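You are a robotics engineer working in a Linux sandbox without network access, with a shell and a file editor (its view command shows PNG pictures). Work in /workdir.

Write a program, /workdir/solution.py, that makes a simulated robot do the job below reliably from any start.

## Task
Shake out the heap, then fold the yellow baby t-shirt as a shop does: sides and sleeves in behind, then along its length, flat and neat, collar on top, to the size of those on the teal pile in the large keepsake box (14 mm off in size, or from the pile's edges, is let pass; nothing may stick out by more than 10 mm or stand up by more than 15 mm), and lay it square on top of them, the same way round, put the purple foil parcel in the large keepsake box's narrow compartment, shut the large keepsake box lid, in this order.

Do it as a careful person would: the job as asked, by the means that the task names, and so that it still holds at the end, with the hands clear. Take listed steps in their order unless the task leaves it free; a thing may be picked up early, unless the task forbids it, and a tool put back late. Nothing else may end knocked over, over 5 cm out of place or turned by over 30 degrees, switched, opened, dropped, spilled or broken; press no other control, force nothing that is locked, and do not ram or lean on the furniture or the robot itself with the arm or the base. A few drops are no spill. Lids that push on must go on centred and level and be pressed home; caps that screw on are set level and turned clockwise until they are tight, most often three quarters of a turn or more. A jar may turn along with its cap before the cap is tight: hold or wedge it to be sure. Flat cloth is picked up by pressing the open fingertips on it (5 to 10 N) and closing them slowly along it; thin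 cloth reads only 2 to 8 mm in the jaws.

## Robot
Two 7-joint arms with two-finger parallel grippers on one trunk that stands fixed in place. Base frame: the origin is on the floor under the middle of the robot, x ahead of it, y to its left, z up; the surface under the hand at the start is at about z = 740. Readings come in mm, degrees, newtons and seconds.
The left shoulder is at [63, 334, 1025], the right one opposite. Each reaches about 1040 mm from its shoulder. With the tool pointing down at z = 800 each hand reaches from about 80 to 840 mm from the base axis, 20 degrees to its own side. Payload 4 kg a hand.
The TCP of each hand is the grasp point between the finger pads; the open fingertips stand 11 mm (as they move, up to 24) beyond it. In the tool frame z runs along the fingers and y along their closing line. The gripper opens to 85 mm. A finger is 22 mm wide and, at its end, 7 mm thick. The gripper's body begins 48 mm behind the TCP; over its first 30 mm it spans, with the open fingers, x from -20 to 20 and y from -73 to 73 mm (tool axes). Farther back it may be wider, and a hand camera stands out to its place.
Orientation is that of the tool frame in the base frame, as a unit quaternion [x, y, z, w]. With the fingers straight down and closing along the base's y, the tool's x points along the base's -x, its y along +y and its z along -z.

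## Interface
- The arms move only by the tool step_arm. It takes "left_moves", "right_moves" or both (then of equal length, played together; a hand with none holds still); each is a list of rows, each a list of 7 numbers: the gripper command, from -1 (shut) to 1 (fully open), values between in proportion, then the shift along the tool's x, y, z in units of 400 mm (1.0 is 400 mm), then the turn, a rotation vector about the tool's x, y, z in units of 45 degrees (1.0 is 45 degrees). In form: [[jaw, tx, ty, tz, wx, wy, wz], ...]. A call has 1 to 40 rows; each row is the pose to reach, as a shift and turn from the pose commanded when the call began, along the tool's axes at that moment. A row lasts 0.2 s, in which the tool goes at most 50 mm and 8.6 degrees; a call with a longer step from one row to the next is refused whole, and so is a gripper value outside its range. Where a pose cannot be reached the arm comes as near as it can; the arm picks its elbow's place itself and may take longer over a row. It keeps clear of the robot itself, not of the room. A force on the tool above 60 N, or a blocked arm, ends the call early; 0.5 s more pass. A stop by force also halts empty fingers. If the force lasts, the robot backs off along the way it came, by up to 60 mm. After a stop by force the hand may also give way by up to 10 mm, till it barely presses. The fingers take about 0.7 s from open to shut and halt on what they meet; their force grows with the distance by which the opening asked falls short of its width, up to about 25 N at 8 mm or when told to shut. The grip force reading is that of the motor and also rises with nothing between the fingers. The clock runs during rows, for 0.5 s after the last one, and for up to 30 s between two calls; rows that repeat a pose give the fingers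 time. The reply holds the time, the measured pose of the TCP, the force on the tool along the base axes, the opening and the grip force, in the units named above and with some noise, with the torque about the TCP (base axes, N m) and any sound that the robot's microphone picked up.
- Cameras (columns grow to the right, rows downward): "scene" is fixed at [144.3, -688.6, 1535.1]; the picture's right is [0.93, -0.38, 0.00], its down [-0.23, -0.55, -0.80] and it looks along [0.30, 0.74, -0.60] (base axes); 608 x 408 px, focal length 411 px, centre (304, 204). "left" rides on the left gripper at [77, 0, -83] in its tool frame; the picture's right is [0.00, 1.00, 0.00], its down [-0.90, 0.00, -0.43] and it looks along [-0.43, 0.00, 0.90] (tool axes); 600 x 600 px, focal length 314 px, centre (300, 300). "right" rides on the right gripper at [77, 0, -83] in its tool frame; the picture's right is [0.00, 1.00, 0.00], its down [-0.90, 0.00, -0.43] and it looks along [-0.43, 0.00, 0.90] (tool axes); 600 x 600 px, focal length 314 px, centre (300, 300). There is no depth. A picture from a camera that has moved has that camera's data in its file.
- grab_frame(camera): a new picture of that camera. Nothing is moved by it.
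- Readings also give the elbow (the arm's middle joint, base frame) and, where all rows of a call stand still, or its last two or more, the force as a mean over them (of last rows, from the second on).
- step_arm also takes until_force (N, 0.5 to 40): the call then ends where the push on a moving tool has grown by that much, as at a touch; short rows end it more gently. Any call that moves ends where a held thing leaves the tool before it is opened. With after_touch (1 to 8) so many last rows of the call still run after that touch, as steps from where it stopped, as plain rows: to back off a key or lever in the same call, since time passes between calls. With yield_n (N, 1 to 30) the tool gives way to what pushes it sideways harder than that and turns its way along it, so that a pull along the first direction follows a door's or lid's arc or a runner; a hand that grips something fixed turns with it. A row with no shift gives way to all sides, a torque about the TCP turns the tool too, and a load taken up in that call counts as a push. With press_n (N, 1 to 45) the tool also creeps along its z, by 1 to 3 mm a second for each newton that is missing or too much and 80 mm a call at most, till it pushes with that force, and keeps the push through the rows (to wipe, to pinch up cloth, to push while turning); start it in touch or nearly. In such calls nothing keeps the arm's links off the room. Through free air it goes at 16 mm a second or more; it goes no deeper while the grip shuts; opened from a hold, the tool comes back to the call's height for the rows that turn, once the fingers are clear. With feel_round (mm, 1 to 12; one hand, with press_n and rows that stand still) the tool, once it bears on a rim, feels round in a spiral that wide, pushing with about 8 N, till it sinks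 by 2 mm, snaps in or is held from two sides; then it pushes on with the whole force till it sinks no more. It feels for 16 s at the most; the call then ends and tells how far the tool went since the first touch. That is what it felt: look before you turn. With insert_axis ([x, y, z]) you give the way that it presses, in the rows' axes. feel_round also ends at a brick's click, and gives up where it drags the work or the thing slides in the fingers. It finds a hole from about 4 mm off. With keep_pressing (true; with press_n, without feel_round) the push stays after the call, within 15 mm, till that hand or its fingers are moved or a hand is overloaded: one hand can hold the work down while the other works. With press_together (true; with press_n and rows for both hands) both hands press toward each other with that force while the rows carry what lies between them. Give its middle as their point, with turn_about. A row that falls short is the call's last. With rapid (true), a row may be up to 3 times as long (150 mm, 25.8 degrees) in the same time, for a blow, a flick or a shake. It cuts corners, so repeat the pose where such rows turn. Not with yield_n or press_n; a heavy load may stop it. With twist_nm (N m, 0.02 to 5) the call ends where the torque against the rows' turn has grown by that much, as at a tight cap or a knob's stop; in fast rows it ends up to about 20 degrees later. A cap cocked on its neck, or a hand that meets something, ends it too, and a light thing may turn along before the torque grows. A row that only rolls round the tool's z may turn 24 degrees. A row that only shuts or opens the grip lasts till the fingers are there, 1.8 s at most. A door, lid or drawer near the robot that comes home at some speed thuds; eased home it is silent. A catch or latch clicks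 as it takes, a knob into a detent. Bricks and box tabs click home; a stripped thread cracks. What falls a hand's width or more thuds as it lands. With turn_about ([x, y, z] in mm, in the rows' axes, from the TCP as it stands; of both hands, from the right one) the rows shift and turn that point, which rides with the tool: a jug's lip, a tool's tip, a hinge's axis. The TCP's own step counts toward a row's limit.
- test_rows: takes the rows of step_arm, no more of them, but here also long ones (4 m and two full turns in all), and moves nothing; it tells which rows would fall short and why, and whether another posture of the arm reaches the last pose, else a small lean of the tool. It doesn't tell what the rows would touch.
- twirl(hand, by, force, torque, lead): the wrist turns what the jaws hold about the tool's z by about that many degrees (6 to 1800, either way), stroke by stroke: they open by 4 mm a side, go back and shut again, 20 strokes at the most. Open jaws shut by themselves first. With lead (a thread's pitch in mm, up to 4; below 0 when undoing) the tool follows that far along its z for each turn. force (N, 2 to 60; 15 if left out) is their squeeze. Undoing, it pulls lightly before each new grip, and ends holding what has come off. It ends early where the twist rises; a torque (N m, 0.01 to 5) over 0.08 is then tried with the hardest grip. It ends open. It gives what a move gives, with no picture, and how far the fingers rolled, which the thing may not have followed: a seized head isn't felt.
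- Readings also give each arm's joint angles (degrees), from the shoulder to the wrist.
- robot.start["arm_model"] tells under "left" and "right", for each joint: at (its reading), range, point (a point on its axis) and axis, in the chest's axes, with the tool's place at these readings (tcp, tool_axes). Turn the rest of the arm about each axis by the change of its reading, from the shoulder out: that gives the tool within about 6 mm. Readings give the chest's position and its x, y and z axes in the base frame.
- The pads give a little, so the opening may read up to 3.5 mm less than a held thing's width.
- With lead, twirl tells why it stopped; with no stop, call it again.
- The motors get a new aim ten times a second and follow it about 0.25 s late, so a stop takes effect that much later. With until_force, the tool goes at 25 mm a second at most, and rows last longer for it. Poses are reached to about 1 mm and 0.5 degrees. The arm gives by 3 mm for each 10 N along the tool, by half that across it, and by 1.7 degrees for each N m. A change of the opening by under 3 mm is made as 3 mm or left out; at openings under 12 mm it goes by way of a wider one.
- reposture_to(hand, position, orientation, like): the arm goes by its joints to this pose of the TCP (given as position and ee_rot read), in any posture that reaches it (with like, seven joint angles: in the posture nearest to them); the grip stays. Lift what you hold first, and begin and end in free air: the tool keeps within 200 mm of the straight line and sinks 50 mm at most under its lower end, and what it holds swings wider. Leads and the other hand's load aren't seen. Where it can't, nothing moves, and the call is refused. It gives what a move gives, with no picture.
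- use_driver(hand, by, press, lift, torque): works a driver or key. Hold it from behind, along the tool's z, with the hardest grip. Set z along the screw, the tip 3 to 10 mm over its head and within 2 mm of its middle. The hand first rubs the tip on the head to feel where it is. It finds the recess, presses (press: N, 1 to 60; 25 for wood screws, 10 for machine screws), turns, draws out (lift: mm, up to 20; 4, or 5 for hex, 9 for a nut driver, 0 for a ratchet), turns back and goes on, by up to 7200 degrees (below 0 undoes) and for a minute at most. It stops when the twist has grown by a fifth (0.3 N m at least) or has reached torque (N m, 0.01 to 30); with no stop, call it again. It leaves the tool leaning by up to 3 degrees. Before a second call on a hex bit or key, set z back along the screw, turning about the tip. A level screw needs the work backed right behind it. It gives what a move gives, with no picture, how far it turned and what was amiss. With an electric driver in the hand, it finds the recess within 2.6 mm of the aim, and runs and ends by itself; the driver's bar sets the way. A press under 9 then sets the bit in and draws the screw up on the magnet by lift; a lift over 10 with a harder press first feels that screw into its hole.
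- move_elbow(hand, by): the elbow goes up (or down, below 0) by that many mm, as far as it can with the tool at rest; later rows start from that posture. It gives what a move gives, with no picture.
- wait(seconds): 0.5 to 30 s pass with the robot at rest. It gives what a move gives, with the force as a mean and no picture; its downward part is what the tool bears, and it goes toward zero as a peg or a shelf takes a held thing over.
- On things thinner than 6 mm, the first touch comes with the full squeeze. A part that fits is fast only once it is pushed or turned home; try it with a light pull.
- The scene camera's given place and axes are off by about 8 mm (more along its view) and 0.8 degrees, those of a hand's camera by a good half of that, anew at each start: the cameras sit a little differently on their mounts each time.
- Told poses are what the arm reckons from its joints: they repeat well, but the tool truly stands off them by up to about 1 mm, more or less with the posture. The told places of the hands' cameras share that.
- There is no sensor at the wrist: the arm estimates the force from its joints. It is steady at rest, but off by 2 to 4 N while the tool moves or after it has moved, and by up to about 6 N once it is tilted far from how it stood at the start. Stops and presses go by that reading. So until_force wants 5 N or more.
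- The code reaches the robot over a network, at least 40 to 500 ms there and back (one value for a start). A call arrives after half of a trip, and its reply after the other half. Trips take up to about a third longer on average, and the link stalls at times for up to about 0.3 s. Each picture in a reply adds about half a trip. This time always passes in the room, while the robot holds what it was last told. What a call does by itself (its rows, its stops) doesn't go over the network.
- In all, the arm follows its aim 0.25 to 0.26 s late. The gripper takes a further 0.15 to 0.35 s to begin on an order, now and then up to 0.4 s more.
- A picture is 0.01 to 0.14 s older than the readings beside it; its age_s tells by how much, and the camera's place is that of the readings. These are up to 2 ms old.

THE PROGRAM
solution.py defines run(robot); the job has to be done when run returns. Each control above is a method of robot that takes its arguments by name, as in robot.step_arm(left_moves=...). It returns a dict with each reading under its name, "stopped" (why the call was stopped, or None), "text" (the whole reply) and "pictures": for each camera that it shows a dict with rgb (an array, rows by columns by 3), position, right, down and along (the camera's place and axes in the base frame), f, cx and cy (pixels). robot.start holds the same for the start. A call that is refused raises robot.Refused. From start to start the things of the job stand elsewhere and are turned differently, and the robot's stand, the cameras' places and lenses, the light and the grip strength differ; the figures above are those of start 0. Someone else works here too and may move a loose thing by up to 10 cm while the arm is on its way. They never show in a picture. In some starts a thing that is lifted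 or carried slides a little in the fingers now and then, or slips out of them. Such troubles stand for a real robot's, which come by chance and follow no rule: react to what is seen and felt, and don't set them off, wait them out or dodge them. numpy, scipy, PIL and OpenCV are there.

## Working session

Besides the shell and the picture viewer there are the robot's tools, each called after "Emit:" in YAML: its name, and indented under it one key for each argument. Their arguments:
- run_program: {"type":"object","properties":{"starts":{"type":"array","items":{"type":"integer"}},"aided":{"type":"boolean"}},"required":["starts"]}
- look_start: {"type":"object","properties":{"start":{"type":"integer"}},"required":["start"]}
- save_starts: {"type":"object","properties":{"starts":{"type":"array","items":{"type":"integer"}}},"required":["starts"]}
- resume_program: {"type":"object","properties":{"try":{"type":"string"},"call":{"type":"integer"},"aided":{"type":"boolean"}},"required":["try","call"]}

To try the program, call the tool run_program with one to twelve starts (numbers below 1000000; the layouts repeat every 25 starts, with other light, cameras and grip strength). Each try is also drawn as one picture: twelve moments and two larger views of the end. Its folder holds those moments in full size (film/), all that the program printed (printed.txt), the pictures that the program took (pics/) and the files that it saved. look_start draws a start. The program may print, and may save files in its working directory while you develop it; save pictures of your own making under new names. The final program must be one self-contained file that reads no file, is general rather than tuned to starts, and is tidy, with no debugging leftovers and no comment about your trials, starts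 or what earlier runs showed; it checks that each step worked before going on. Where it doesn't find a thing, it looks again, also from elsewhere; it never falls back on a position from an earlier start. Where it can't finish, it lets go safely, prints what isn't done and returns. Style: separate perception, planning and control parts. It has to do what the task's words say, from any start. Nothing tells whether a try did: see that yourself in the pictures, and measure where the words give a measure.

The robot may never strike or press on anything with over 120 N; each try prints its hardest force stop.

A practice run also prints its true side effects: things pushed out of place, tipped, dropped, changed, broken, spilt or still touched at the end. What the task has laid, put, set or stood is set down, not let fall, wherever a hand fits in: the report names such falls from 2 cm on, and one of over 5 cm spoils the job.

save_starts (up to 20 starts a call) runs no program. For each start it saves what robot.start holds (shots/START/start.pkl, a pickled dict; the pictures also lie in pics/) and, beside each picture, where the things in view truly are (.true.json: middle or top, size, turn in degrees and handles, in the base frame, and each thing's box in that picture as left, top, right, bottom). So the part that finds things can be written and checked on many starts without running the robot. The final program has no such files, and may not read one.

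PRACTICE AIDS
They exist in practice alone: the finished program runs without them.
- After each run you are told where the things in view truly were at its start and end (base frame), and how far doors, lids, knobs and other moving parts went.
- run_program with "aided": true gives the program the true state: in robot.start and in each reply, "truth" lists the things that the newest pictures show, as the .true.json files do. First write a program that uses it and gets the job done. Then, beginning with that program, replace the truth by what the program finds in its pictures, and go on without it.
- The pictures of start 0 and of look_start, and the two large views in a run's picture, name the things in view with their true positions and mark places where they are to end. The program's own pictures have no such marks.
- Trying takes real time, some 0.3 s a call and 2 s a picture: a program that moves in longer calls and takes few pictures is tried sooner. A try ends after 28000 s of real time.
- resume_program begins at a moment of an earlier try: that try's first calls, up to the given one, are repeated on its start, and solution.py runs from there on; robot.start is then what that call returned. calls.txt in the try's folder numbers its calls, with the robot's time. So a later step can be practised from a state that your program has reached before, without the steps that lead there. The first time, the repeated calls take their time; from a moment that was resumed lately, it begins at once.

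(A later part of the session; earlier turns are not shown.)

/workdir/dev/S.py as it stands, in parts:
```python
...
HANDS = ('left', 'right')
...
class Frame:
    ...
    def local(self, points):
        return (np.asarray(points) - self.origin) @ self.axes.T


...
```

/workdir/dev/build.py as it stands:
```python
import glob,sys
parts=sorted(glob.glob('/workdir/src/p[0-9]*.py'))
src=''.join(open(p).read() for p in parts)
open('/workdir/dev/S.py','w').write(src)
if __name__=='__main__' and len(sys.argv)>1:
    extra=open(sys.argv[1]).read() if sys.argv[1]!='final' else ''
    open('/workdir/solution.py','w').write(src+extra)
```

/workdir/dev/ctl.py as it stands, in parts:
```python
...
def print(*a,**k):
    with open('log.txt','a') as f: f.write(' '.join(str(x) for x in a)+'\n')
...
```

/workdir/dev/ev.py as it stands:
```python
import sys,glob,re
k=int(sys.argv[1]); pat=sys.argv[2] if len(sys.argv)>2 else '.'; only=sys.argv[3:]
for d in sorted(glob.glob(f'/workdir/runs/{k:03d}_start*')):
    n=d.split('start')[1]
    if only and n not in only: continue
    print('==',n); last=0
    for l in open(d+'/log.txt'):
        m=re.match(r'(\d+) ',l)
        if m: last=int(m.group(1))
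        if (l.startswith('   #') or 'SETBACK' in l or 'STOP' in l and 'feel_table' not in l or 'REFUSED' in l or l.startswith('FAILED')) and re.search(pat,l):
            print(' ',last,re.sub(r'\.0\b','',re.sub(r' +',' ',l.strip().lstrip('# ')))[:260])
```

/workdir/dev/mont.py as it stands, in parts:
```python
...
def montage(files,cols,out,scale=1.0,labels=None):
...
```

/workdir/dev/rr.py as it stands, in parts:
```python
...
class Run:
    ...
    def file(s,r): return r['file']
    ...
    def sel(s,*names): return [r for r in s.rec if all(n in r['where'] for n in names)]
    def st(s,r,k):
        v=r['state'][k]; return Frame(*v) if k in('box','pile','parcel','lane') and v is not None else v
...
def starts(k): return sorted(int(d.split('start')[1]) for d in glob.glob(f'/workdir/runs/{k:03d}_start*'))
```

View /workdir/view/a.png

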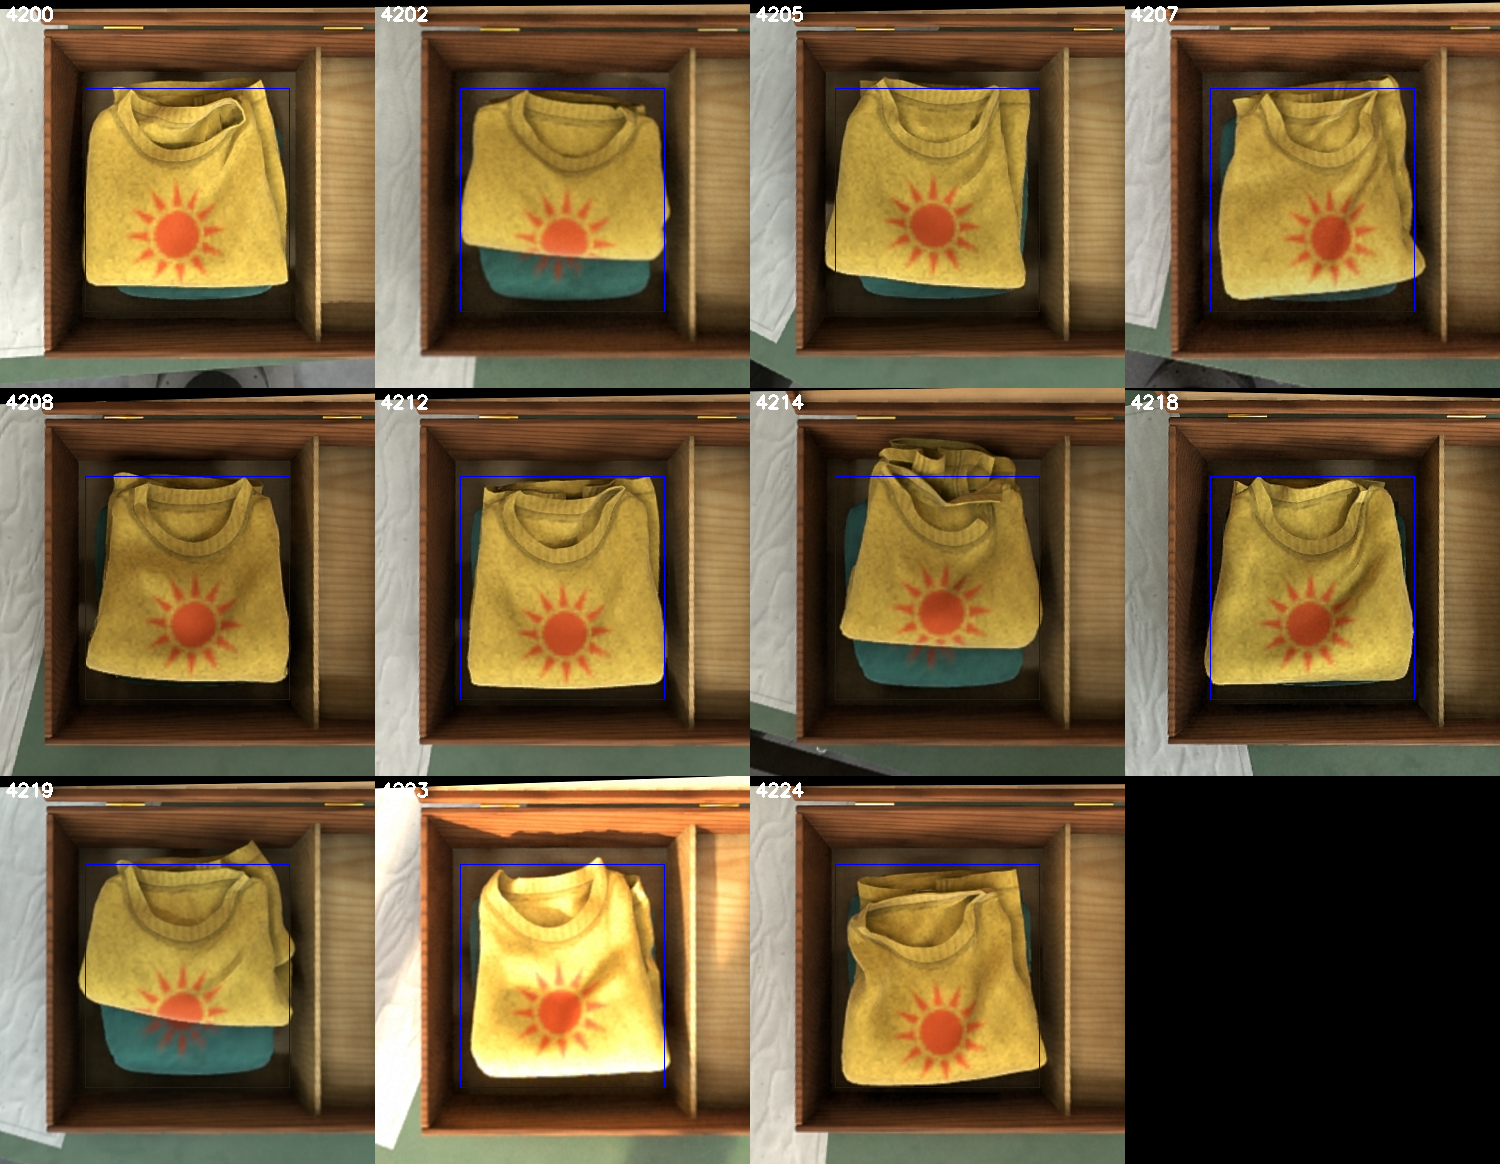

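```bash
cd /workdir/dev; cat rr.py; cat > t70.py <<'E'
from rr import *
k=int(sys.argv[1])
for n in starts(k):
    R=Run(n,f'{k:03d}')
    for r in R.rec if hasattr(R,'rec') else []:
        if r['where'][:1] in (['fold_onto_pile'],) and r['cam']=='left':
            t=r['truth'].get('yellow baby t-shirt'); pile=R.st(r,'pile')
            if not t: print(n,r['n'],'none'); continue
            L=lambda a: pile.local(np.array(a)).round().astype(int).tolist()
            print(n,r['n'],'hands',[L(r['pose'][h][:3]) for h in HANDS],'corners',L(t['corners']),'c',L(t['centre']),'neck',L(t['neck']), t.get('size'))
E
python3 t70.py 34
```

```text
import sys,glob,pickle,numpy as np,cv2,os
sys.path.insert(0,'/workdir/dev')
import build
from S import *
from geo import loadpic
from mont import montage
from show import topview
np.set_printoptions(precision=1,suppress=True,linewidth=220)
SH='yellow baby t-shirt'
class Run:
    def __init__(s,n,k='*'):
        s.n=n; s.dir=sorted(glob.glob(f'/workdir/runs/{k}_start{n}'))[-1]; s.rec=pickle.load(open(s.dir+'/rec.pkl','rb'))
        fs=sorted((f for f in glob.glob(s.dir+'/pics/*.png') if '/000_' not in f and 'scene' not in f),key=lambda f:int(os.path.basename(f).split('_')[0]))
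        fs=fs[1:] if len(fs)==len(s.rec)+1 else fs
        for r,f in zip(s.rec,fs): r['file']=f
    def file(s,r): return r['file']
    def pic(s,r): return Picture(loadpic(s.file(r)),r['mount'])
    def sel(s,*names): return [r for r in s.rec if all(n in r['where'] for n in names)]
    def st(s,r,k):
        v=r['state'][k]; return Frame(*v) if k in('box','pile','parcel','lane') and v is not None else v
    def fp(s,r):
        p=s.pic(r); a=(s.st(r,'bounds'),s.st(r,'box')); m=locate_shirt([p],s.st(r,'table'),*a); return Footprint([p],m,*a)
def starts(k): return sorted(int(d.split('start')[1]) for d in glob.glob(f'/workdir/runs/{k:03d}_start*'))
4200 120 hands [[-147, 50, 227], [-147, -50, 227]] corners [[-149, -71, 118], [-122, -78, 100], [-100, 73, 107], [-146, 79, 169]] c [-138, 5, 158] neck [-152, 9, 236] None
4200 123 hands [[43, 50, 17], [43, -50, 17]] corners [[-66, -77, 14], [56, -73, 5], [46, 75, 10], [-64, 77, 13]] c [-2, 4, 15] neck [34, 9, 26] None
4202 118 hands [[-147, 50, 227], [-147, -50, 227]] corners [[-147, 73, 129], [-153, -77, 139], [-113, -77, 116], [-114, 75, 108]] c [-138, -3, 160] neck [-153, -8, 228] None
4202 121 hands [[43, 50, 17], [43, -50, 17]] corners [[-28, 76, 8], [-37, -75, 19], [45, -75, 21], [47, 70, 20]] c [11, -3, 17] neck [38, -8, 19] None
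4205 111 hands [[-147, 50, 227], [-147, -50, 227]] corners [[-150, 82, 129], [-156, -69, 235], [-124, -67, 106], [-110, 79, 113]] c [-144, 7, 159] neck [-157, 1, 224] None
4205 114 hands [[43, 50, 17], [43, -50, 17]] corners [[-56, 85, 14], [-63, -67, 9], [51, -69, 2], [61, 60, 3]] c [-3, 7, 15] neck [31, 0, 20] None
4207 112 hands [[-147, 50, 227], [-147, -50, 227]] corners [[-153, 71, 167], [-151, -75, 225], [-111, -77, 126], [-110, 62, 115]] c [-138, -1, 161] neck [-158, -4, 227] None
4207 115 hands [[43, 50, 17], [43, -50, 17]] corners [[-67, 65, 27], [-54, -85, 16], [51, -78, 15], [51, 61, 0]] c [-4, -2, 14] neck [32, -5, 17] None
4208 120 hands [[-147, 48, 227], [-147, -48, 227]] corners [[-159, 72, 131], [-150, -76, 139], [-111, -69, 107], [-114, 66, 119]] c [-144, -2, 162] neck [-157, -3, 235] None
4208 123 hands [[43, 48, 17], [43, -48, 17]] corners [[-59, 79, 23], [-70, -79, 13], [45, -69, 9], [54, 65, 1]] c [-7, -3, 15] neck [31, -4, 23] None
4212 112 hands [[-147, 50, 227], [-147, -50, 227]] corners [[-158, 75, 135], [-157, -73, 126], [-120, -70, 113], [-119, 80, 107]] c [-143, 0, 159] neck [-153, 3, 234] None
4212 115 hands [[43, 50, 17], [43, -50, 17]] corners [[-67, 77, 4], [-72, -74, 15], [50, -76, 4], [51, 66, 13]] c [-10, -3, 15] neck [34, 1, 22] None
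4214 113 hands [[-147, 50, 227], [-147, -50, 227]] corners [[-152, 72, 125], [-155, -74, 163], [-118, -73, 112], [-122, 74, 112]] c [-143, -4, 158] neck [-163, -1, 222] None
4214 116 hands [[43, 50, 17], [43, -50, 17]] corners [[-35, 76, 20], [-46, -74, 10], [64, -70, 15], [66, 57, 6]] c [8, -5, 15] neck [27, 0, 17] None
4218 118 hands [[-147, 50, 227], [-147, -50, 227]] corners [[-137, -76, 139], [-111, -73, 95], [-129, 77, 99], [-163, 74, 120]] c [-140, 1, 155] neck [-157, 1, 225] None
4218 122 hands [[43, 50, 17], [43, -50, 17]] corners [[-72, -75, 7], [60, -62, 5], [47, 71, 3], [-69, 76, 23]] c [-8, 1, 14] neck [33, 1, 16] None
4219 112 hands [[-147, 50, 227], [-147, -50, 227]] corners [[-143, 71, 217], [-153, -80, 122], [-118, -77, 122], [-93, 60, 115]] c [-139, -5, 162] neck [-157, 2, 228] None
4219 115 hands [[43, 50, 17], [43, -50, 17]] corners [[-16, 77, 22], [-34, -79, 22], [64, -75, 13], [48, 66, 18]] c [13, -5, 16] neck [34, 2, 21] None
4223 115 hands [[-147, 47, 227], [-147, -47, 227]] corners [[-155, 65, 147], [-155, -72, 134], [-122, -80, 128], [-114, 69, 101]] c [-139, -2, 155] neck [-153, 13, 230] None
4223 118 hands [[43, 47, 17], [43, -47, 17]] corners [[-73, 69, 7], [-69, -81, 14], [49, -71, 9], [44, 71, 20]] c [-11, -4, 14] neck [37, 12, 21] None
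4224 137 hands [[-147, 50, 227], [-147, -50, 227]] corners [[-165, 67, 190], [-149, -73, 130], [-124, -85, 101], [-106, 68, 107]] c [-137, -2, 156] neck [-152, 13, 224] None
4224 140 hands [[43, 50, 17], [43, -50, 17]] corners [[-80, 71, 7], [-68, -80, 14], [52, -66, 11], [52, 62, 6]] c [-12, -2, 14] neck [37, 13, 17] None
```

```bash
cd /workdir/dev; cat t60.py; cat t63.py; python3 ev.py 034 "T (laid|released)|STOP [a-z]|plan_last_fold" | cut -c1-330 | grep -v "STOP until\|touch" | head -70
```

```text
from rr import *
k=int(sys.argv[1]); what=sys.argv[2]; ims=[];labs=[]
for n in map(int,sys.argv[3:]):
    R=Run(n,f'{k:03d}')
    rs={'lift':R.sel('gather_shoulders')[:2],'last':[r for r in R.sel('fold_onto_pile') if 'gather_shoulders' not in r['where']][:4]}[what]
    for r in rs:
        ims.append(cv2.imread(R.file(r))[120:560,60:540]); labs.append(f"{n} {r['n']} {r['cam']}")
montage(ims,4,'/workdir/view/a.png',.8,labs)
from rr import *
k=int(sys.argv[1]); ims=[];labs=[]
for n in map(int,sys.argv[2:]):
    R=Run(n,f'{k:03d}'); last=-9
    for r in R.sel('shirt_outline','spread_shirt'):
        if r['n']-last>4: ims.append(cv2.imread(R.file(r))[:420]); labs.append(f"{n} {r['n']} {r['cam']}")
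        last=r['n']
montage(ims,4,'/workdir/view/a.png',.62,labs)
== 4200
  109 plan_last_fold ({'left': 334.3, 'right': 332.3}, 'half', 50, 'strip', [412.3, 379.9, 740.1], -3.7, {'left': [[85.5, -0.2, -2.5], [84.8, -0.5, -4.9], [84.8, 17, -6.5], [83.8, 21.1, -13.8]], 'right': [[51, 27.6, 34.1], [77.9, 6.6, 30.8], [77.9, 25.9, 26.7], [87.
  124 T laid corners [[-66, -77, 15], [56, -73, 5], [46, 75, 10], [-64, 77, 13]] own [[50, 1, 22], [45, -16, 27], [-18, 31, 33], [26, 13, 12]] neck [34, 9, 25] top 44 teal [[2, -1]]
  126 T released corners [[-65, -78, 13], [97, -55, 11], [90, 60, 12], [-65, 76, 13]] own [[68, -2, 17], [83, -13, 16], [-20, 31, 32], [25, 14, 15]] neck [71, 7, 25] top 43 teal [[2, -1]]
  142 142 [384|2743] pinch_in_box<take_shirt_back<_tsb step 14 r[562.8 57.9 792.6 -33.7 8.3 -5.5] F[-1.2 0.2 3.2] w40.5 el42 q[ 50 55 17 64 -5 59 -72] g0.1 STOP stopped in row 14 (right hand): the force on the tool changed by as much as was asked; the commanded pose
== 4202
  109 plan_last_fold ({'left': 326.3, 'right': 331}, 'half', 50, 'strip', [404.8, 215, 739.7], -1.7, {'left': [[88.2, 0.3, 10.5], [88.3, 0, 1.5], [88.3, 20, 0.9], [95.4, 24.9, 2.4]], 'right': [[-107.4, 8.3, 26.4], [-91.3, 0.2, 10.3], [-91.3, 20.2, 9.8], [-83.7, 24.4
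  122 T laid corners [[-28, 76, 8], [-37, -75, 19], [45, -75, 21], [47, 70, 20]] own [[44, 7, 32], [37, -8, 28], [-16, 24, 31], [-1, -38, 24]] neck [38, -8, 19] top 44 teal [[1, -2], [7, 2]]
  124 T released corners [[-33, 77, 17], [-44, -72, 17], [76, -66, 11], [82, 61, 5]] own [[73, 3, 10], [73, -9, 13], [-23, 26, 29], [-7, -37, 27]] neck [75, -10, 16] top 43 teal [[1, -2], [7, 2]]
  139 139 [370|2824] pinch_in_box<take_shirt_back<_tsb step 16 r[645.4 -96.1 793.4 -14.6 9.7 -2.5] F[0.9 0.8 3.3] w40 el28 q[ 31 50 11 74 -3 49 -37] g0.4 STOP stopped in row 15 (right hand): the force on the tool changed by as much as was asked; the commanded pose n
== 4205
  102 plan_last_fold ({'left': 332.7, 'right': 334}, 'half', 50, 'strip', [363.8, 153, 739.5], 20.6, {'left': [[-71.6, 3.8, -11.5], [-74, 2.9, -10.2], [-74, 13.3, -7.2], [-65.1, 28.6, -2]], 'right': [[-121.3, 13.2, 21.6], [-73.3, -5.2, 17.5], [-73.3, 12.3, 22.7], [-
  115 T laid corners [[-56, 85, 14], [-63, -67, 9], [51, -69, 2], [61, 60, 3]] own [[29, 14, 30], [33, -32, 30], [-22, 62, 20], [-22, -30, 9]] neck [31, 0, 20] top 42 teal [[3, 0], [8, 2]]
  117 T released corners [[-52, 85, 18], [-64, -67, 6], [92, -75, -1], [100, 63, 4]] own [[93, 4, 10], [94, -28, 11], [-18, 63, 20], [-21, -30, 9]] neck [90, 1, 13] top 39 teal [[3, 0], [8, 2]]
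  140 140 [370|2761] pinch_in_box<take_shirt_back<_tsb step 15 r[533.4 -87.1 791.4 47.5 6.5 7.4] F[-2.1 -0.6 3.1] w40 el10 q[24 39 -1 98 -6 34 28] g0.1 STOP stopped in row 15 (right hand): the force on the tool changed by as much as was asked; the commanded pose now
== 4207
  103 plan_last_fold ({'left': 331.3, 'right': 337}, 'half', 50, 'strip', [470.1, 204.9, 741.1], -0.5, {'left': [[63.2, 10.1, 20], [87.1, 0.3, 5.3], [87.1, 18.3, 4.4], [100.1, 20.6, 7.8]], 'right': [[-139.6, 28, 23.8], [-99.7, 3.5, 20.2], [-99.7, 23, 16.9], [-79, 23
  116 T laid corners [[-67, 65, 27], [-54, -85, 16], [51, -79, 15], [51, 61, 0]] own [[33, 2, 35], [35, -35, 30], [-37, 46, 23], [-41, -4, 11]] neck [32, -5, 17] top 41 teal [[3, -1], [10, 4]]
  118 T released corners [[-69, 66, 23], [-55, -84, 16], [103, -57, 7], [83, 64, 7]] own [[88, 0, 10], [95, -27, 12], [-38, 46, 22], [-42, -3, 10]] neck [79, -5, 14] top 37 teal [[3, -1], [10, 4]]
  142 142 [344|2645] pinch_in_box<take_shirt_back<_tsb step 14 r[607.3 -94.3 789.8 42.1 7.4 6.4] F[-0.4 -0.9 1.4] w40.3 el44 q[ 31 46 16 85 -23 43 38] g0.4 STOP stopped in row 14 (right hand): the force on the tool changed by as much as was asked; the commanded pose
  222 222 [568|4458] catch_low_end<lay_by_ends<spread_shirt step 1 l[577.1 150.4 962.4 -80.3 15.4 -89.2] F[-1.5 -3.9 -0.2] w3.6 el120 q[-35 63 -28 98 -69 73 152] g31.2 STOP stopped in row 1 (left hand): the force on the tool passed its limit at 60 N (the readings ar
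== 4208
  109 plan_last_fold ({'left': 327, 'right': 326.7}, 'half', 48, 'strip', [298.5, -80.6, 740.3], 8, {'left': [[96.9, 0.4, -3.7], [95.7, 0.5, -4.9], [95.7, 16.8, -3.3], [93.4, 21.7, -13.7]], 'right': [[-82.3, -0.3, 2.2], [-82.3, -0.1, 0.7], [-82.3, 19.5, 3.4], [-75.8
  124 T laid corners [[-59, 79, 23], [-70, -79, 13], [45, -69, 9], [54, 65, 1]] own [[37, 11, 31], [39, -1, 31], [3, 17, 26], [-22, -46, 13]] neck [31, -4, 23] top 38 teal [[0, -1], [7, 5]]
  126 T released corners [[-61, 80, 21], [-70, -79, 11], [86, -60, 8], [90, 58, 5]] own [[79, 5, 16], [77, -1, 10], [0, 18, 26], [-24, -46, 14]] neck [76, -5, 19] top 37 teal [[0, -1], [7, 5]]
  161 161 [370|2719] pinch_in_box<take_shirt_back<_tsb step 14 r[ 543.4 -340.8 791.7 -15.6 9.2 -2.8] F[ 0.3 -0.8 2.2] w40.3 el69 q[ 17 36 24 109 -23 30 6] g0.5 STOP stopped in row 14 (right hand): the force on the tool changed by as much as was asked; the commanded 
== 4212
  101 plan_last_fold ({'left': 329, 'right': 331}, 'half', 50, 'strip', [459.9, 214.9, 739.9], 6.3, {'left': [[101.8, 2.2, -10.7], [97.7, -0.2, 1.8], [97.7, 17.2, 4.2], [99.9, 24.3, 6.2]], 'right': [[-121.6, 21.8, 35.5], [-94.1, 1.7, 23.9], [-94.1, 20.6, 22.6], [-81
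  116 T laid corners [[-67, 77, 4], [-72, -74, 15], [50, -76, 4], [51, 66, 13]] own [[37, 8, 26], [39, -29, 17], [-29, 29, 18], [-28, -39, 9]] neck [34, 1, 22] top 40 teal [[2, 1], [7, 6]]
  118 T released corners [[-75, 72, 22], [-73, -74, 14], [89, -68, 12], [80, 63, 18]] own [[76, 8, 12], [79, -27, 21], [-32, 31, 16], [-29, -39, 9]] neck [69, -3, 18] top 37 teal [[2, 1], [7, 6]]
  142 142 [347|2689] pinch_in_box<take_shirt_back<_tsb step 14 r[681.3 -75.4 791.6 -20.1 9.4 -3.4] F[-0.8 -1.1 0.1] w40 el73 q[ 38 58 30 61 -21 58 -33] g0.5 STOP stopped in row 14 (right hand): the force on the tool changed by as much as was asked; the commanded pos
== 4214
  103 plan_last_fold ({'left': 333, 'right': 329.3}, 'half', 50, 'strip', [245.5, -18.4, 739.6], 12.7, {'left': [[-79.1, 3.3, -17], [-80.9, 2.2, -13.8], [-80.9, 13.2, -12.1], [-76, 27.5, -8.1]], 'right': [[-75.9, -3.5, 14.1], [-74.7, -3.7, 13.6], [-74.7, 9.2, 17.1],
  117 T laid corners [[-35, 76, 20], [-46, -74, 10], [64, -70, 15], [66, 57, 6]] own [[27, 22, 28], [35, -14, 26], [-15, 22, 21], [-15, -44, 18]] neck [27, 0, 17] top 43 teal [[1, -2], [7, 3]]
  119 T released corners [[-40, 68, 15], [-44, -73, 11], [101, -61, 12], [114, 37, 18]] own [[98, 10, 35], [109, -20, 14], [-11, 21, 21], [-9, -44, 17]] neck [69, 0, 30] top 42 teal [[1, -2], [7, 3]]
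  143 143 [361|2955] pinch_in_box<take_shirt_back<_tsb step 16 r[ 410. -258.6 792.1 -3.9 10.1 -0.8] F[-1.1 0.9 1.8] w40.3 el17 q[ 22 24 9 132 -3 14 -15] g1 STOP stopped in row 15 (right hand): the force on the tool changed by as much as was asked; the commanded pose
== 4216
  126 plan_last_fold ({'left': 333.3, 'right': 330.7}, 'half', 50, 'strip', [276.2, 497.9, 739.7], 7.2, {'left': [[96.2, 0.3, -3.2], [95.3, 0.6, -6.4], [95.3, 19.1, -4.7], [88.8, 15.6, -11.8]], 'right': [[58, 29.5, 47.2], [85.3, 3.3, 40.5], [85.3, 22.7, 38.9], [92.3
== 4218
  107 plan_last_fold ({'left': 329.7, 'right': 332.3}, 'half', 50, 'strip', [292, 247.9, 739.8], 2.5, {'left': [[94.6, -0.3, 3.1], [96.3, -0.7, 6.2], [96.3, 4.2, 6.8], [78.4, 24.5, -5.4]], 'right': [[-91.4, 0.6, 22.1], [-87.4, -0.5, 10.4], [-87.4, 19.5, 11.3], [-101
  123 T laid corners [[-72, -75, 7], [60, -62, 5], [47, 71, 3], [-69, 76, 23]] own [[38, 5, 29], [39, -8, 31], [-29, 29, 14], [-21, -41, 9]] neck [33, 1, 16] top 40 teal [[2, -1], [8, -10]]
  125 T released corners [[-72, -75, 7], [86, -59, 9], [86, 64, 9], [-72, 76, 17]] own [[73, 11, 23], [82, -6, 18], [-29, 30, 13], [-22, -41, 10]] neck [75, 3, 28] top 36 teal [[2, -1], [8, -10]]
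  149 149 [365|2715] pinch_in_box<take_shirt_back<_tsb step 13 r[547.8 -89.1 791.9 -41.8 7.8 -6.9] F[-1.4 -1.3 2.8] w40.5 el25 q[ 38 44 10 88 4 45 -76] g0.8 STOP stopped in row 13 (right hand): the force on the tool changed by as much as was asked; the commanded pos
== 4219
  102 plan_last_fold ({'left': 331.7, 'right': 330}, 'half', 50, 'strip', [362.4, 275.5, 739.8], 9.4, {'left': [[98.8, -0.4, 2.8], [99.5, -0.4, 2.7], [99.5, 13.4, 5], [98, 25.2, -3.8]], 'right': [[-124.9, 18.9, 27.1], [-88.7, -0.5, 20.4], [-88.7, 19.4, 20.9], [-75, 
  116 T laid corners [[-16, 77, 22], [-34, -79, 22], [65, -76, 13], [48, 66, 18]] own [[35, 2, 36], [30, -22, 31], [-14, 38, 34], [4, -33, 19]] neck [34, 2, 21] top 42 teal [[3, -1], [9, 4]]
  118 T released corners [[-17, 76, 23], [-36, -78, 22], [114, -53, 4], [93, 59, 5]] own [[80, -1, 15], [91, -16, 17], [-14, 38, 33], [4, -34, 24]] neck [82, 3, 22] top 42 teal [[3, -1], [9, 4]]
  133 133 [357|2798] pinch_in_box<take_shirt_back<_tsb step 17 r[546.5 9.4 798.9 -3.5 10. -0.6] F[ 1.1 -0.3 2.6] w40 el50 q[ 49 46 18 83 -10 45 -34] g0.5 STOP stopped in row 14 (right hand): the force on the tool changed by as much as was asked; the commanded pose n
== 4223
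  104 plan_last_fold ({'left': 331, 'right': 329}, 'half', 47, 'strip', [408.8, 152.8, 739.5], 0.1, {'left': [[89.4, 0.1, 6.5], [89.2, -0, -1.4], [89.2, 20, -1.7], [105.9, 17.5, 4]], 'right': [[-135.7, 12.2, 11.9], [-91.6, 0.1, 5.2], [-91.6, 15.9, 4.7], [-68.9, 22.2
  119 T laid corners [[-73, 69, 7], [-69, -81, 14], [49, -71, 9], [44, 71, 19]] own [[41, 3, 37], [50, -21, 9], [-31, 49, 21], [-21, -55, 13]] neck [37, 12, 21] top 38 teal [[-1, 0], [5, 4]]
  121 T released corners [[-74, 69, 5], [-72, -81, 13], [78, -60, 15], [76, 61, 2]] own [[77, 2, 14], [50, -20, 12], [-34, 50, 21], [-23, -56, 14]] neck [77, 12, 15] top 36 teal [[-1, 0], [5, 4]]
  144 144 [360|2713] pinch_in_box<take_shirt_back<_tsb step 15 r[ 615.1 -108.5 792.2 -8.8 9.9 -1.8] F[-0.8 0.7 1.8] w40.3 el27 q[ 31 46 10 83 -3 43 -31] g0.1 STOP stopped in row 14 (right hand): the force on the tool changed by as much as was asked; the commanded po
== 4224
  126 plan_last_fold ({'left': 333, 'right': 330.3}, 'half', 50, 'strip', [288.1, 250.8, 740], 1.4, {'left': [[93.5, -0.2, 3.3], [95.2, -0.6, 6.5], [95.2, 3.6, 6.9], [93.3, 20.9, 1.5]], 'right': [[-91, 0.3, 18.6], [-88.3, -0.3, 10.7], [-88.3, 19.7, 11.3], [-85.1, 22
  141 T laid corners [[-80, 71, 7], [-68, -80, 14], [52, -66, 11], [52, 62, 6]] own [[40, 11, 29], [34, -9, 30], [-35, 37, 21], [-31, -33, 9]] neck [37, 13, 17] top 39 teal [[2, -2], [8, 1]]
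  143 T released corners [[-79, 73, 12], [-66, -85, 21], [87, -61, 5], [74, 63, 15]] own [[68, 10, 14], [76, -8, 16], [-40, 37, 23], [-34, -32, 9]] neck [62, 13, 25] top 40 teal [[2, -2], [8, 1]]
  167 167 [388|3055] pinch_in_box<take_shirt_back<_tsb step 11 r[548.1 -20.9 791.1 -24.8 8.8 -4.5] F[0.2 0.3 3.8] w40.4 el41 q[ 46 47 15 82 -3 47 -59] g0.4 STOP stopped in row 11 (right hand): the force on the tool changed by as much as was asked; the commanded pose
```

```bash
cd /workdir/dev; python3 t60.py 34 last 4214 4224 4200 4207
```

```text
(no output)
```

View /workdir/view/a.png

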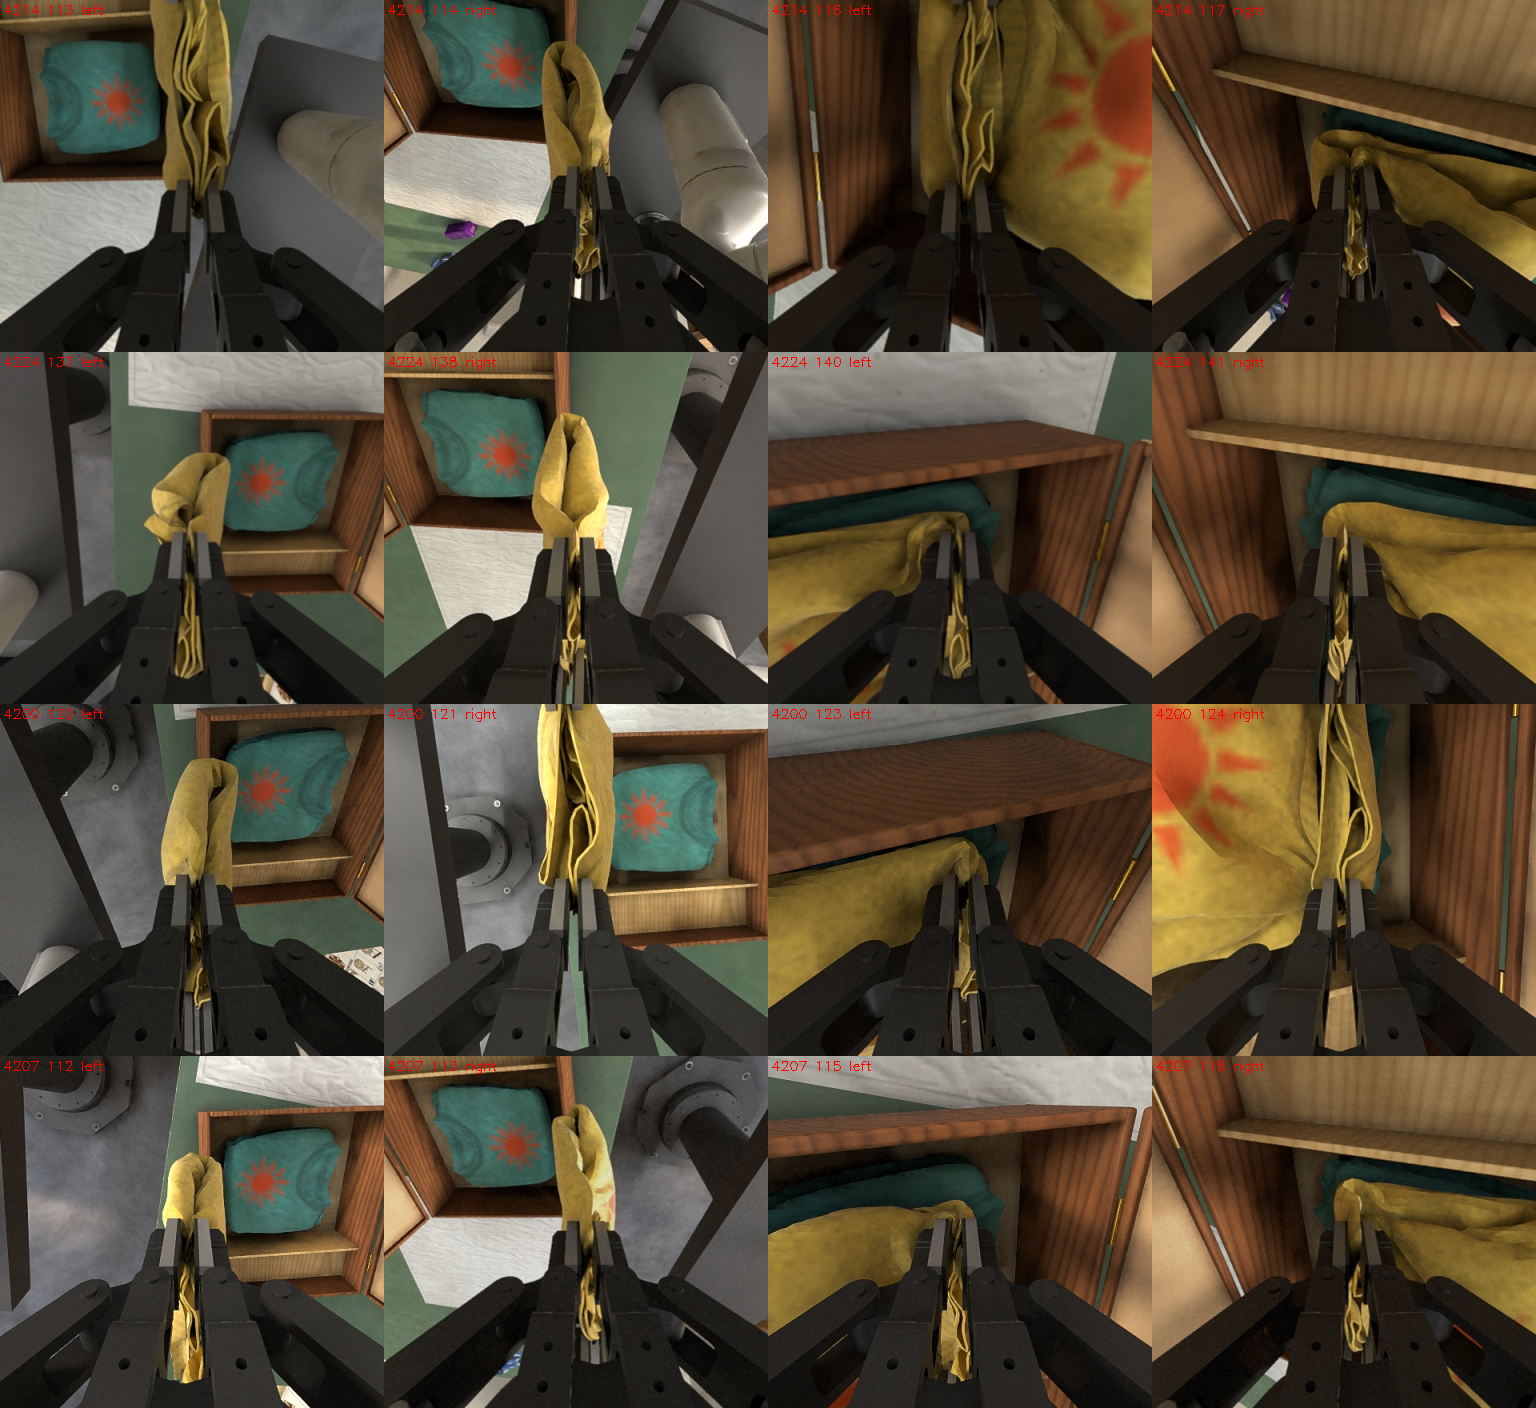

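```bash
cd /workdir/dev; python3 ev.py 034 "find_hem|lay_by_(ends|hem|shoulders) |SETBACK|__init__ \('flaw|hanging_tips|take_shirt_back done|# teal" | cut -c1-200 | sed -e 's/np.int64//g' | awk '/^==/{print; on=0; next} /hanging_tips/&&!on{next} /take_shirt_back/{on=1} on{print}' | cut -c1-150 | grep -v "# teal\|teal \[" | head -150
```

```text
== 4200
  157 take_shirt_back done
  163 find_hem (None, 'area', (44021), 'print', (824))
  163 SETBACK Setback('the cloth lies out of reach') ['spread_shirt', 'take_end', 'decide']
  170 find_hem (None, 'area', (44059), 'print', (851))
  179 hanging_tips [[25.1, 41.4, -317.7]]
  185 lay_by_ends done
  189 find_hem (None, 'area', (47510), 'print', (1247))
  198 hanging_tips [[37.3, 53.9, -351.4]]
  204 lay_by_ends done
  208 find_hem (None, 'area', (52467), 'print', (1340))
  208 SETBACK Setback('the cloth lies out of reach') ['spread_shirt', 'take_end', 'decide']
  215 find_hem (None, 'area', (52564), 'print', (1325))
  224 hanging_tips [[-18.9, 71.6, -329.3]]
  230 lay_by_ends done
  234 find_hem (None, 'area', (52207), 'print', (1199))
  234 SETBACK Setback('the cloth lies out of reach') ['spread_shirt', 'take_end', 'decide']
  241 find_hem (None, 'area', (52421), 'print', (1134))
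  250 hanging_tips [[-7.7, 58.2, -331.1]]
  256 lay_by_ends done
== 4202
  154 take_shirt_back done
  160 find_hem (([598.1, 292.8, 739.7], -47.8, 226.1), 'area', (43260), 'print', (851))
  166 lay_by_hem done
  170 find_hem (([618, 59.9, 739.7], 106.8, 257.3), 'area', (46371), 'print', (0))
  170 __init__ ('flaw 7.85 width 257 depth 214 sleeves', [[185.7, 104.2], [198.9, -177.7]], 'area', (46371))
  177 lay_by_shoulders done
  183 find_hem (None, 'area', (43667), 'print', (756))
  193 hanging_tips [[-6.2, 10.6, -387.3]]
  199 lay_by_ends done
  203 find_hem (None, 'area', (71520), 'print', (0))
  212 hanging_tips [[-29.9, 71.4, -360.4]]
  218 lay_by_ends done
  222 find_hem (([468.9, 265.3, 739.7], -12.9, 249.1), 'area', (62560), 'print', (0))
  228 lay_by_hem done
  232 find_hem (([740.9, 211.8, 739.7], 183.8, 252.5), 'area', (92565), 'print', (0))
  232 __init__ ('flaw 0.78 width 252 depth 341 sleeves', [[84.7, 174.1], [92.5, -202.2]], 'area', (92565))
== 4205
  155 take_shirt_back done
  161 find_hem (None, 'area', (29612), 'print', (0))
  170 hanging_tips [[8.8, 1.8, -341.5]]
  176 lay_by_ends done
  180 find_hem (None, 'area', (68818), 'print', (0))
  189 hanging_tips [[39.1, 8.1, -360.9]]
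  195 lay_by_ends done
  199 find_hem (None, 'area', (63935), 'print', (0))
  208 hanging_tips [[37.2, -11.4, -353.3], [-11.1, 110.3, -329.1]]
  214 lay_by_ends done
  218 find_hem (None, 'area', (56209), 'print', (0))
  227 hanging_tips [[55.9, -54.7, -372.7]]
  234 lay_by_ends done
  238 find_hem (None, 'area', (52991), 'print', (0))
  247 hanging_tips [[-36.6, 44.5, -361.3], [53.8, 5.7, -351.2]]
  253 lay_by_ends done
  257 find_hem (None, 'area', (55763), 'print', (1103))
  266 hanging_tips [[71.9, -57.4, -347.4]]
  272 lay_by_ends done
  276 find_hem (None, 'area', (54978), 'print', (0))
  285 hanging_tips [[-28, 57.1, -348.9]]
  291 lay_by_ends done
== 4207
  157 take_shirt_back done
  163 find_hem (([644.5, 312.4, 741.1], -56.5, 199.1), 'area', (46064), 'print', (0))
  169 lay_by_hem done
  173 find_hem (([787.1, 202.9, 741.1], 187.6, 204.8), 'area', (71896), 'print', (1097))
  182 hanging_tips [[-0.6, 26.6, -352.6]]
  188 lay_by_ends done
  192 find_hem (None, 'area', (49137), 'print', (0))
  201 hanging_tips [[-18.7, 48.9, -345.5]]
  207 lay_by_ends done
  211 find_hem (None, 'area', (54895), 'print', (0))
  220 hanging_tips [[-17.9, 34.7, -330.2], [41.5, 19.2, -314.3]]
  226 lay_by_ends done
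  230 find_hem (None, 'area', (40900), 'print', (0))
  239 hanging_tips [[8.9, 51.3, -330.8]]
  245 lay_by_ends done
  249 find_hem (([491.9, 194.6, 741.1], 5.3, 259.4), 'area', (64239), 'print', (0))
  255 lay_by_hem done
  259 find_hem (([796.8, 212.3, 741.1], 186.5, 260.8), 'area', (95079), 'print', (0))
  259 __init__ ('flaw 0.57 width 261 depth 345 sleeves', [[96.8, 207.2], [78.1, -187.2]], 'area', (95079))
== 4208
  176 take_shirt_back done
  182 find_hem (([458.4, 35.2, 740.3], -35, 252), 'area', (48577), 'print', (729))
  189 lay_by_hem done
  193 find_hem (([468.1, 106.9, 740.3], 265.2, 249), 'area', (90989), 'print', (0))
  193 __init__ ('flaw 1.47 width 249 depth 329 sleeves', [[90, 216.3], [89, -201.9]], 'area', (90989))
  199 lay_by_shoulders done
  203 find_hem (([344.8, -89.2, 740.3], 11.1, 250.8), 'area', (85312), 'print', (830))
  209 lay_by_hem done
  213 find_hem (([625.5, -23.6, 740.3], 193, 246.1), 'area', (91146), 'print', (0))
  213 __init__ ('flaw 0.83 width 246 depth 341 sleeves', [[91.9, 207], [128.7, -160]], 'area', (91146))
== 4212
  158 take_shirt_back done
  164 find_hem (([621.5, 340.4, 739.9], -55.8, 238), 'area', (46873), 'print', (500))
  170 lay_by_hem done
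  174 find_hem (([791.3, 245.6, 739.9], 185.2, 230.3), 'area', (80768), 'print', (1015))
  184 hanging_tips [[22.7, 5.6, -396.8]]
  190 lay_by_ends done
  194 find_hem (None, 'area', (56848), 'print', (0))
  203 hanging_tips [[-12.5, 70.9, -342.9]]
  209 lay_by_ends done
  213 find_hem (None, 'area', (53053), 'print', (0))
  222 hanging_tips [[-33.4, 54.9, -370.8]]
  228 lay_by_ends done
  232 find_hem (None, 'area', (53524), 'print', (0))
  241 hanging_tips [[-40.4, 51.9, -362.5], [13.2, -2.1, -369.2]]
  247 lay_by_ends done
  251 find_hem (None, 'area', (32871), 'print', (249))
  251 SETBACK Setback('the cloth lies out of reach') ['spread_shirt', 'take_end', 'decide']
  258 find_hem (None, 'area', (32864), 'print', (257))
  267 hanging_tips [[33.7, 24.1, -369], [-59.5, 43.6, -366.2]]
  273 lay_by_ends done
== 4214
  158 take_shirt_back done
  166 find_hem (([392.5, 86.5, 739.6], -83.4, 227.5), 'area', (56955), 'print', (0))
  166 __init__ ('flaw 6.97 width 228 depth 230 sleeves', [[159, 138.7], [166.4, -155.3]], 'area', (56955))
  170 lay_by_shoulders raised a move ended early: out of reach
  170 SETBACK Setback('a move ended early: out of reach') ['spread_shirt', 'new', 'lay_by_shoulders', 'lay_by_edge', 'shake_and_lay', 'carry_cloth', '
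  186 find_hem (None, 'area', (33309), 'print', (0))
  195 hanging_tips [[13.9, 55.3, -263.5]]
  201 lay_by_ends done
  206 find_hem (([368.5, -51.8, 739.6], 44.6, 223.9), 'area', (44636), 'print', (804))
  212 lay_by_hem raised a move ended early: out of reach
  212 SETBACK Setback('a move ended early: out of reach') ['spread_shirt', 'new', 'lay_by_hem', 'lay_by_edge', 'shake_and_lay', 'carry_cloth', 'carry'
  221 find_hem (([515, 42.8, 739.6], 187.6, 227.1), 'area', (66544), 'print', (970))
  230 hanging_tips [[25.2, 71.9, -336.8]]
  236 lay_by_ends done
  240 find_hem (([284.2, 22.8, 739.6], 5, 251.9), 'area', (59702), 'print', (411))
  246 lay_by_hem done
  251 find_hem (([570.1, 53, 739.6], 189.1, 246.4), 'area', (87947), 'print', (0))
  251 __init__ ('flaw 0.94 width 246 depth 344 sleeves', [[79.8, 166.6], [99.9, -194.7]], 'area', (87947))
== 4216
  141 SETBACK Setback('the shirt is not on the pile') ['take_shirt_back', 'pinch_in_box', '_ms', 'measure_stack', 'new', '__init__']
  144 take_shirt_back done
  154 SETBACK Setback('the shirt is not on the pile') ['take_shirt_back', 'pinch_in_box', '_ms', 'measure_stack', 'new', '__init__']
  157 take_shirt_back done
  163 find_hem (None, 'area', (25810), 'print', (0))
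  172 hanging_tips [[81.2, 5.2, -250.4]]
  178 lay_by_ends done
  182 find_hem (([444.4, 618, 739.7], -56.9, 252.4), 'area', (40967), 'print', (0))
  189 lay_by_hem done
  193 find_hem (([521, 357.7, 739.7], 113, 213.7), 'area', (88176), 'print', (0))
  193 __init__ ('flaw 1.80 width 214 depth 342 sleeves', [[108, 191.8], [90.2, -211.4]], 'area', (88176))
  196 lay_by_shoulders raised there is no free way for the hands
  196 SETBACK Setback('there is no free way for the hands') ['spread_shirt', 'new', 'lay_by_shoulders', 'lay_by_edge', 'shake_and_lay', 'carry_cloth',
  203 find_hem (([515.1, 361.2, 739.7], 113.8, 210.1), 'area', (87733), 'print', (0))
  203 __init__ ('flaw 1.96 width 210 depth 334 sleeves', [[83.1, 193.7], [81.2, -208.7]], 'area', (87733))
  205 lay_by_shoulders raised there is no free way for the hands
  205 SETBACK Setback('there is no free way for the hands') ['spread_shirt', 'new', 'lay_by_shoulders', 'lay_by_edge', 'shake_and_lay', 'carry_cloth',
  212 find_hem (([517, 362.9, 739.7], 114.6, 213.4), 'area', (89037), 'print', (0))
```

```bash
cd /workdir/dev; cat > t63.py <<'E'
from rr import *
k=int(sys.argv[1]); ims=[];labs=[]
for n in map(int,sys.argv[2:]):
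    R=Run(n,f'{k:03d}'); last=-9; c=0
    t0=min([r['n'] for r in R.sel('take_shirt_back')],default=0)
    for r in R.sel('shirt_outline','spread_shirt'):
        if r['n']-last>4 and r['n']>t0 and c<7: ims.append(cv2.imread(R.file(r))[60:400,90:510]); labs.append(f"{n} {r['n']} {r['cam']}"); c+=1
        last=r['n']
    while c<7: ims.append(0*ims[0]); labs.append(''); c+=1
montage(ims,7,'/workdir/view/a.png',.55,labs)
E
python3 t63.py 34 4200 4202 4205 4207 4208 4212 4218 4219 4223 4224
```

```text
(no output)
```

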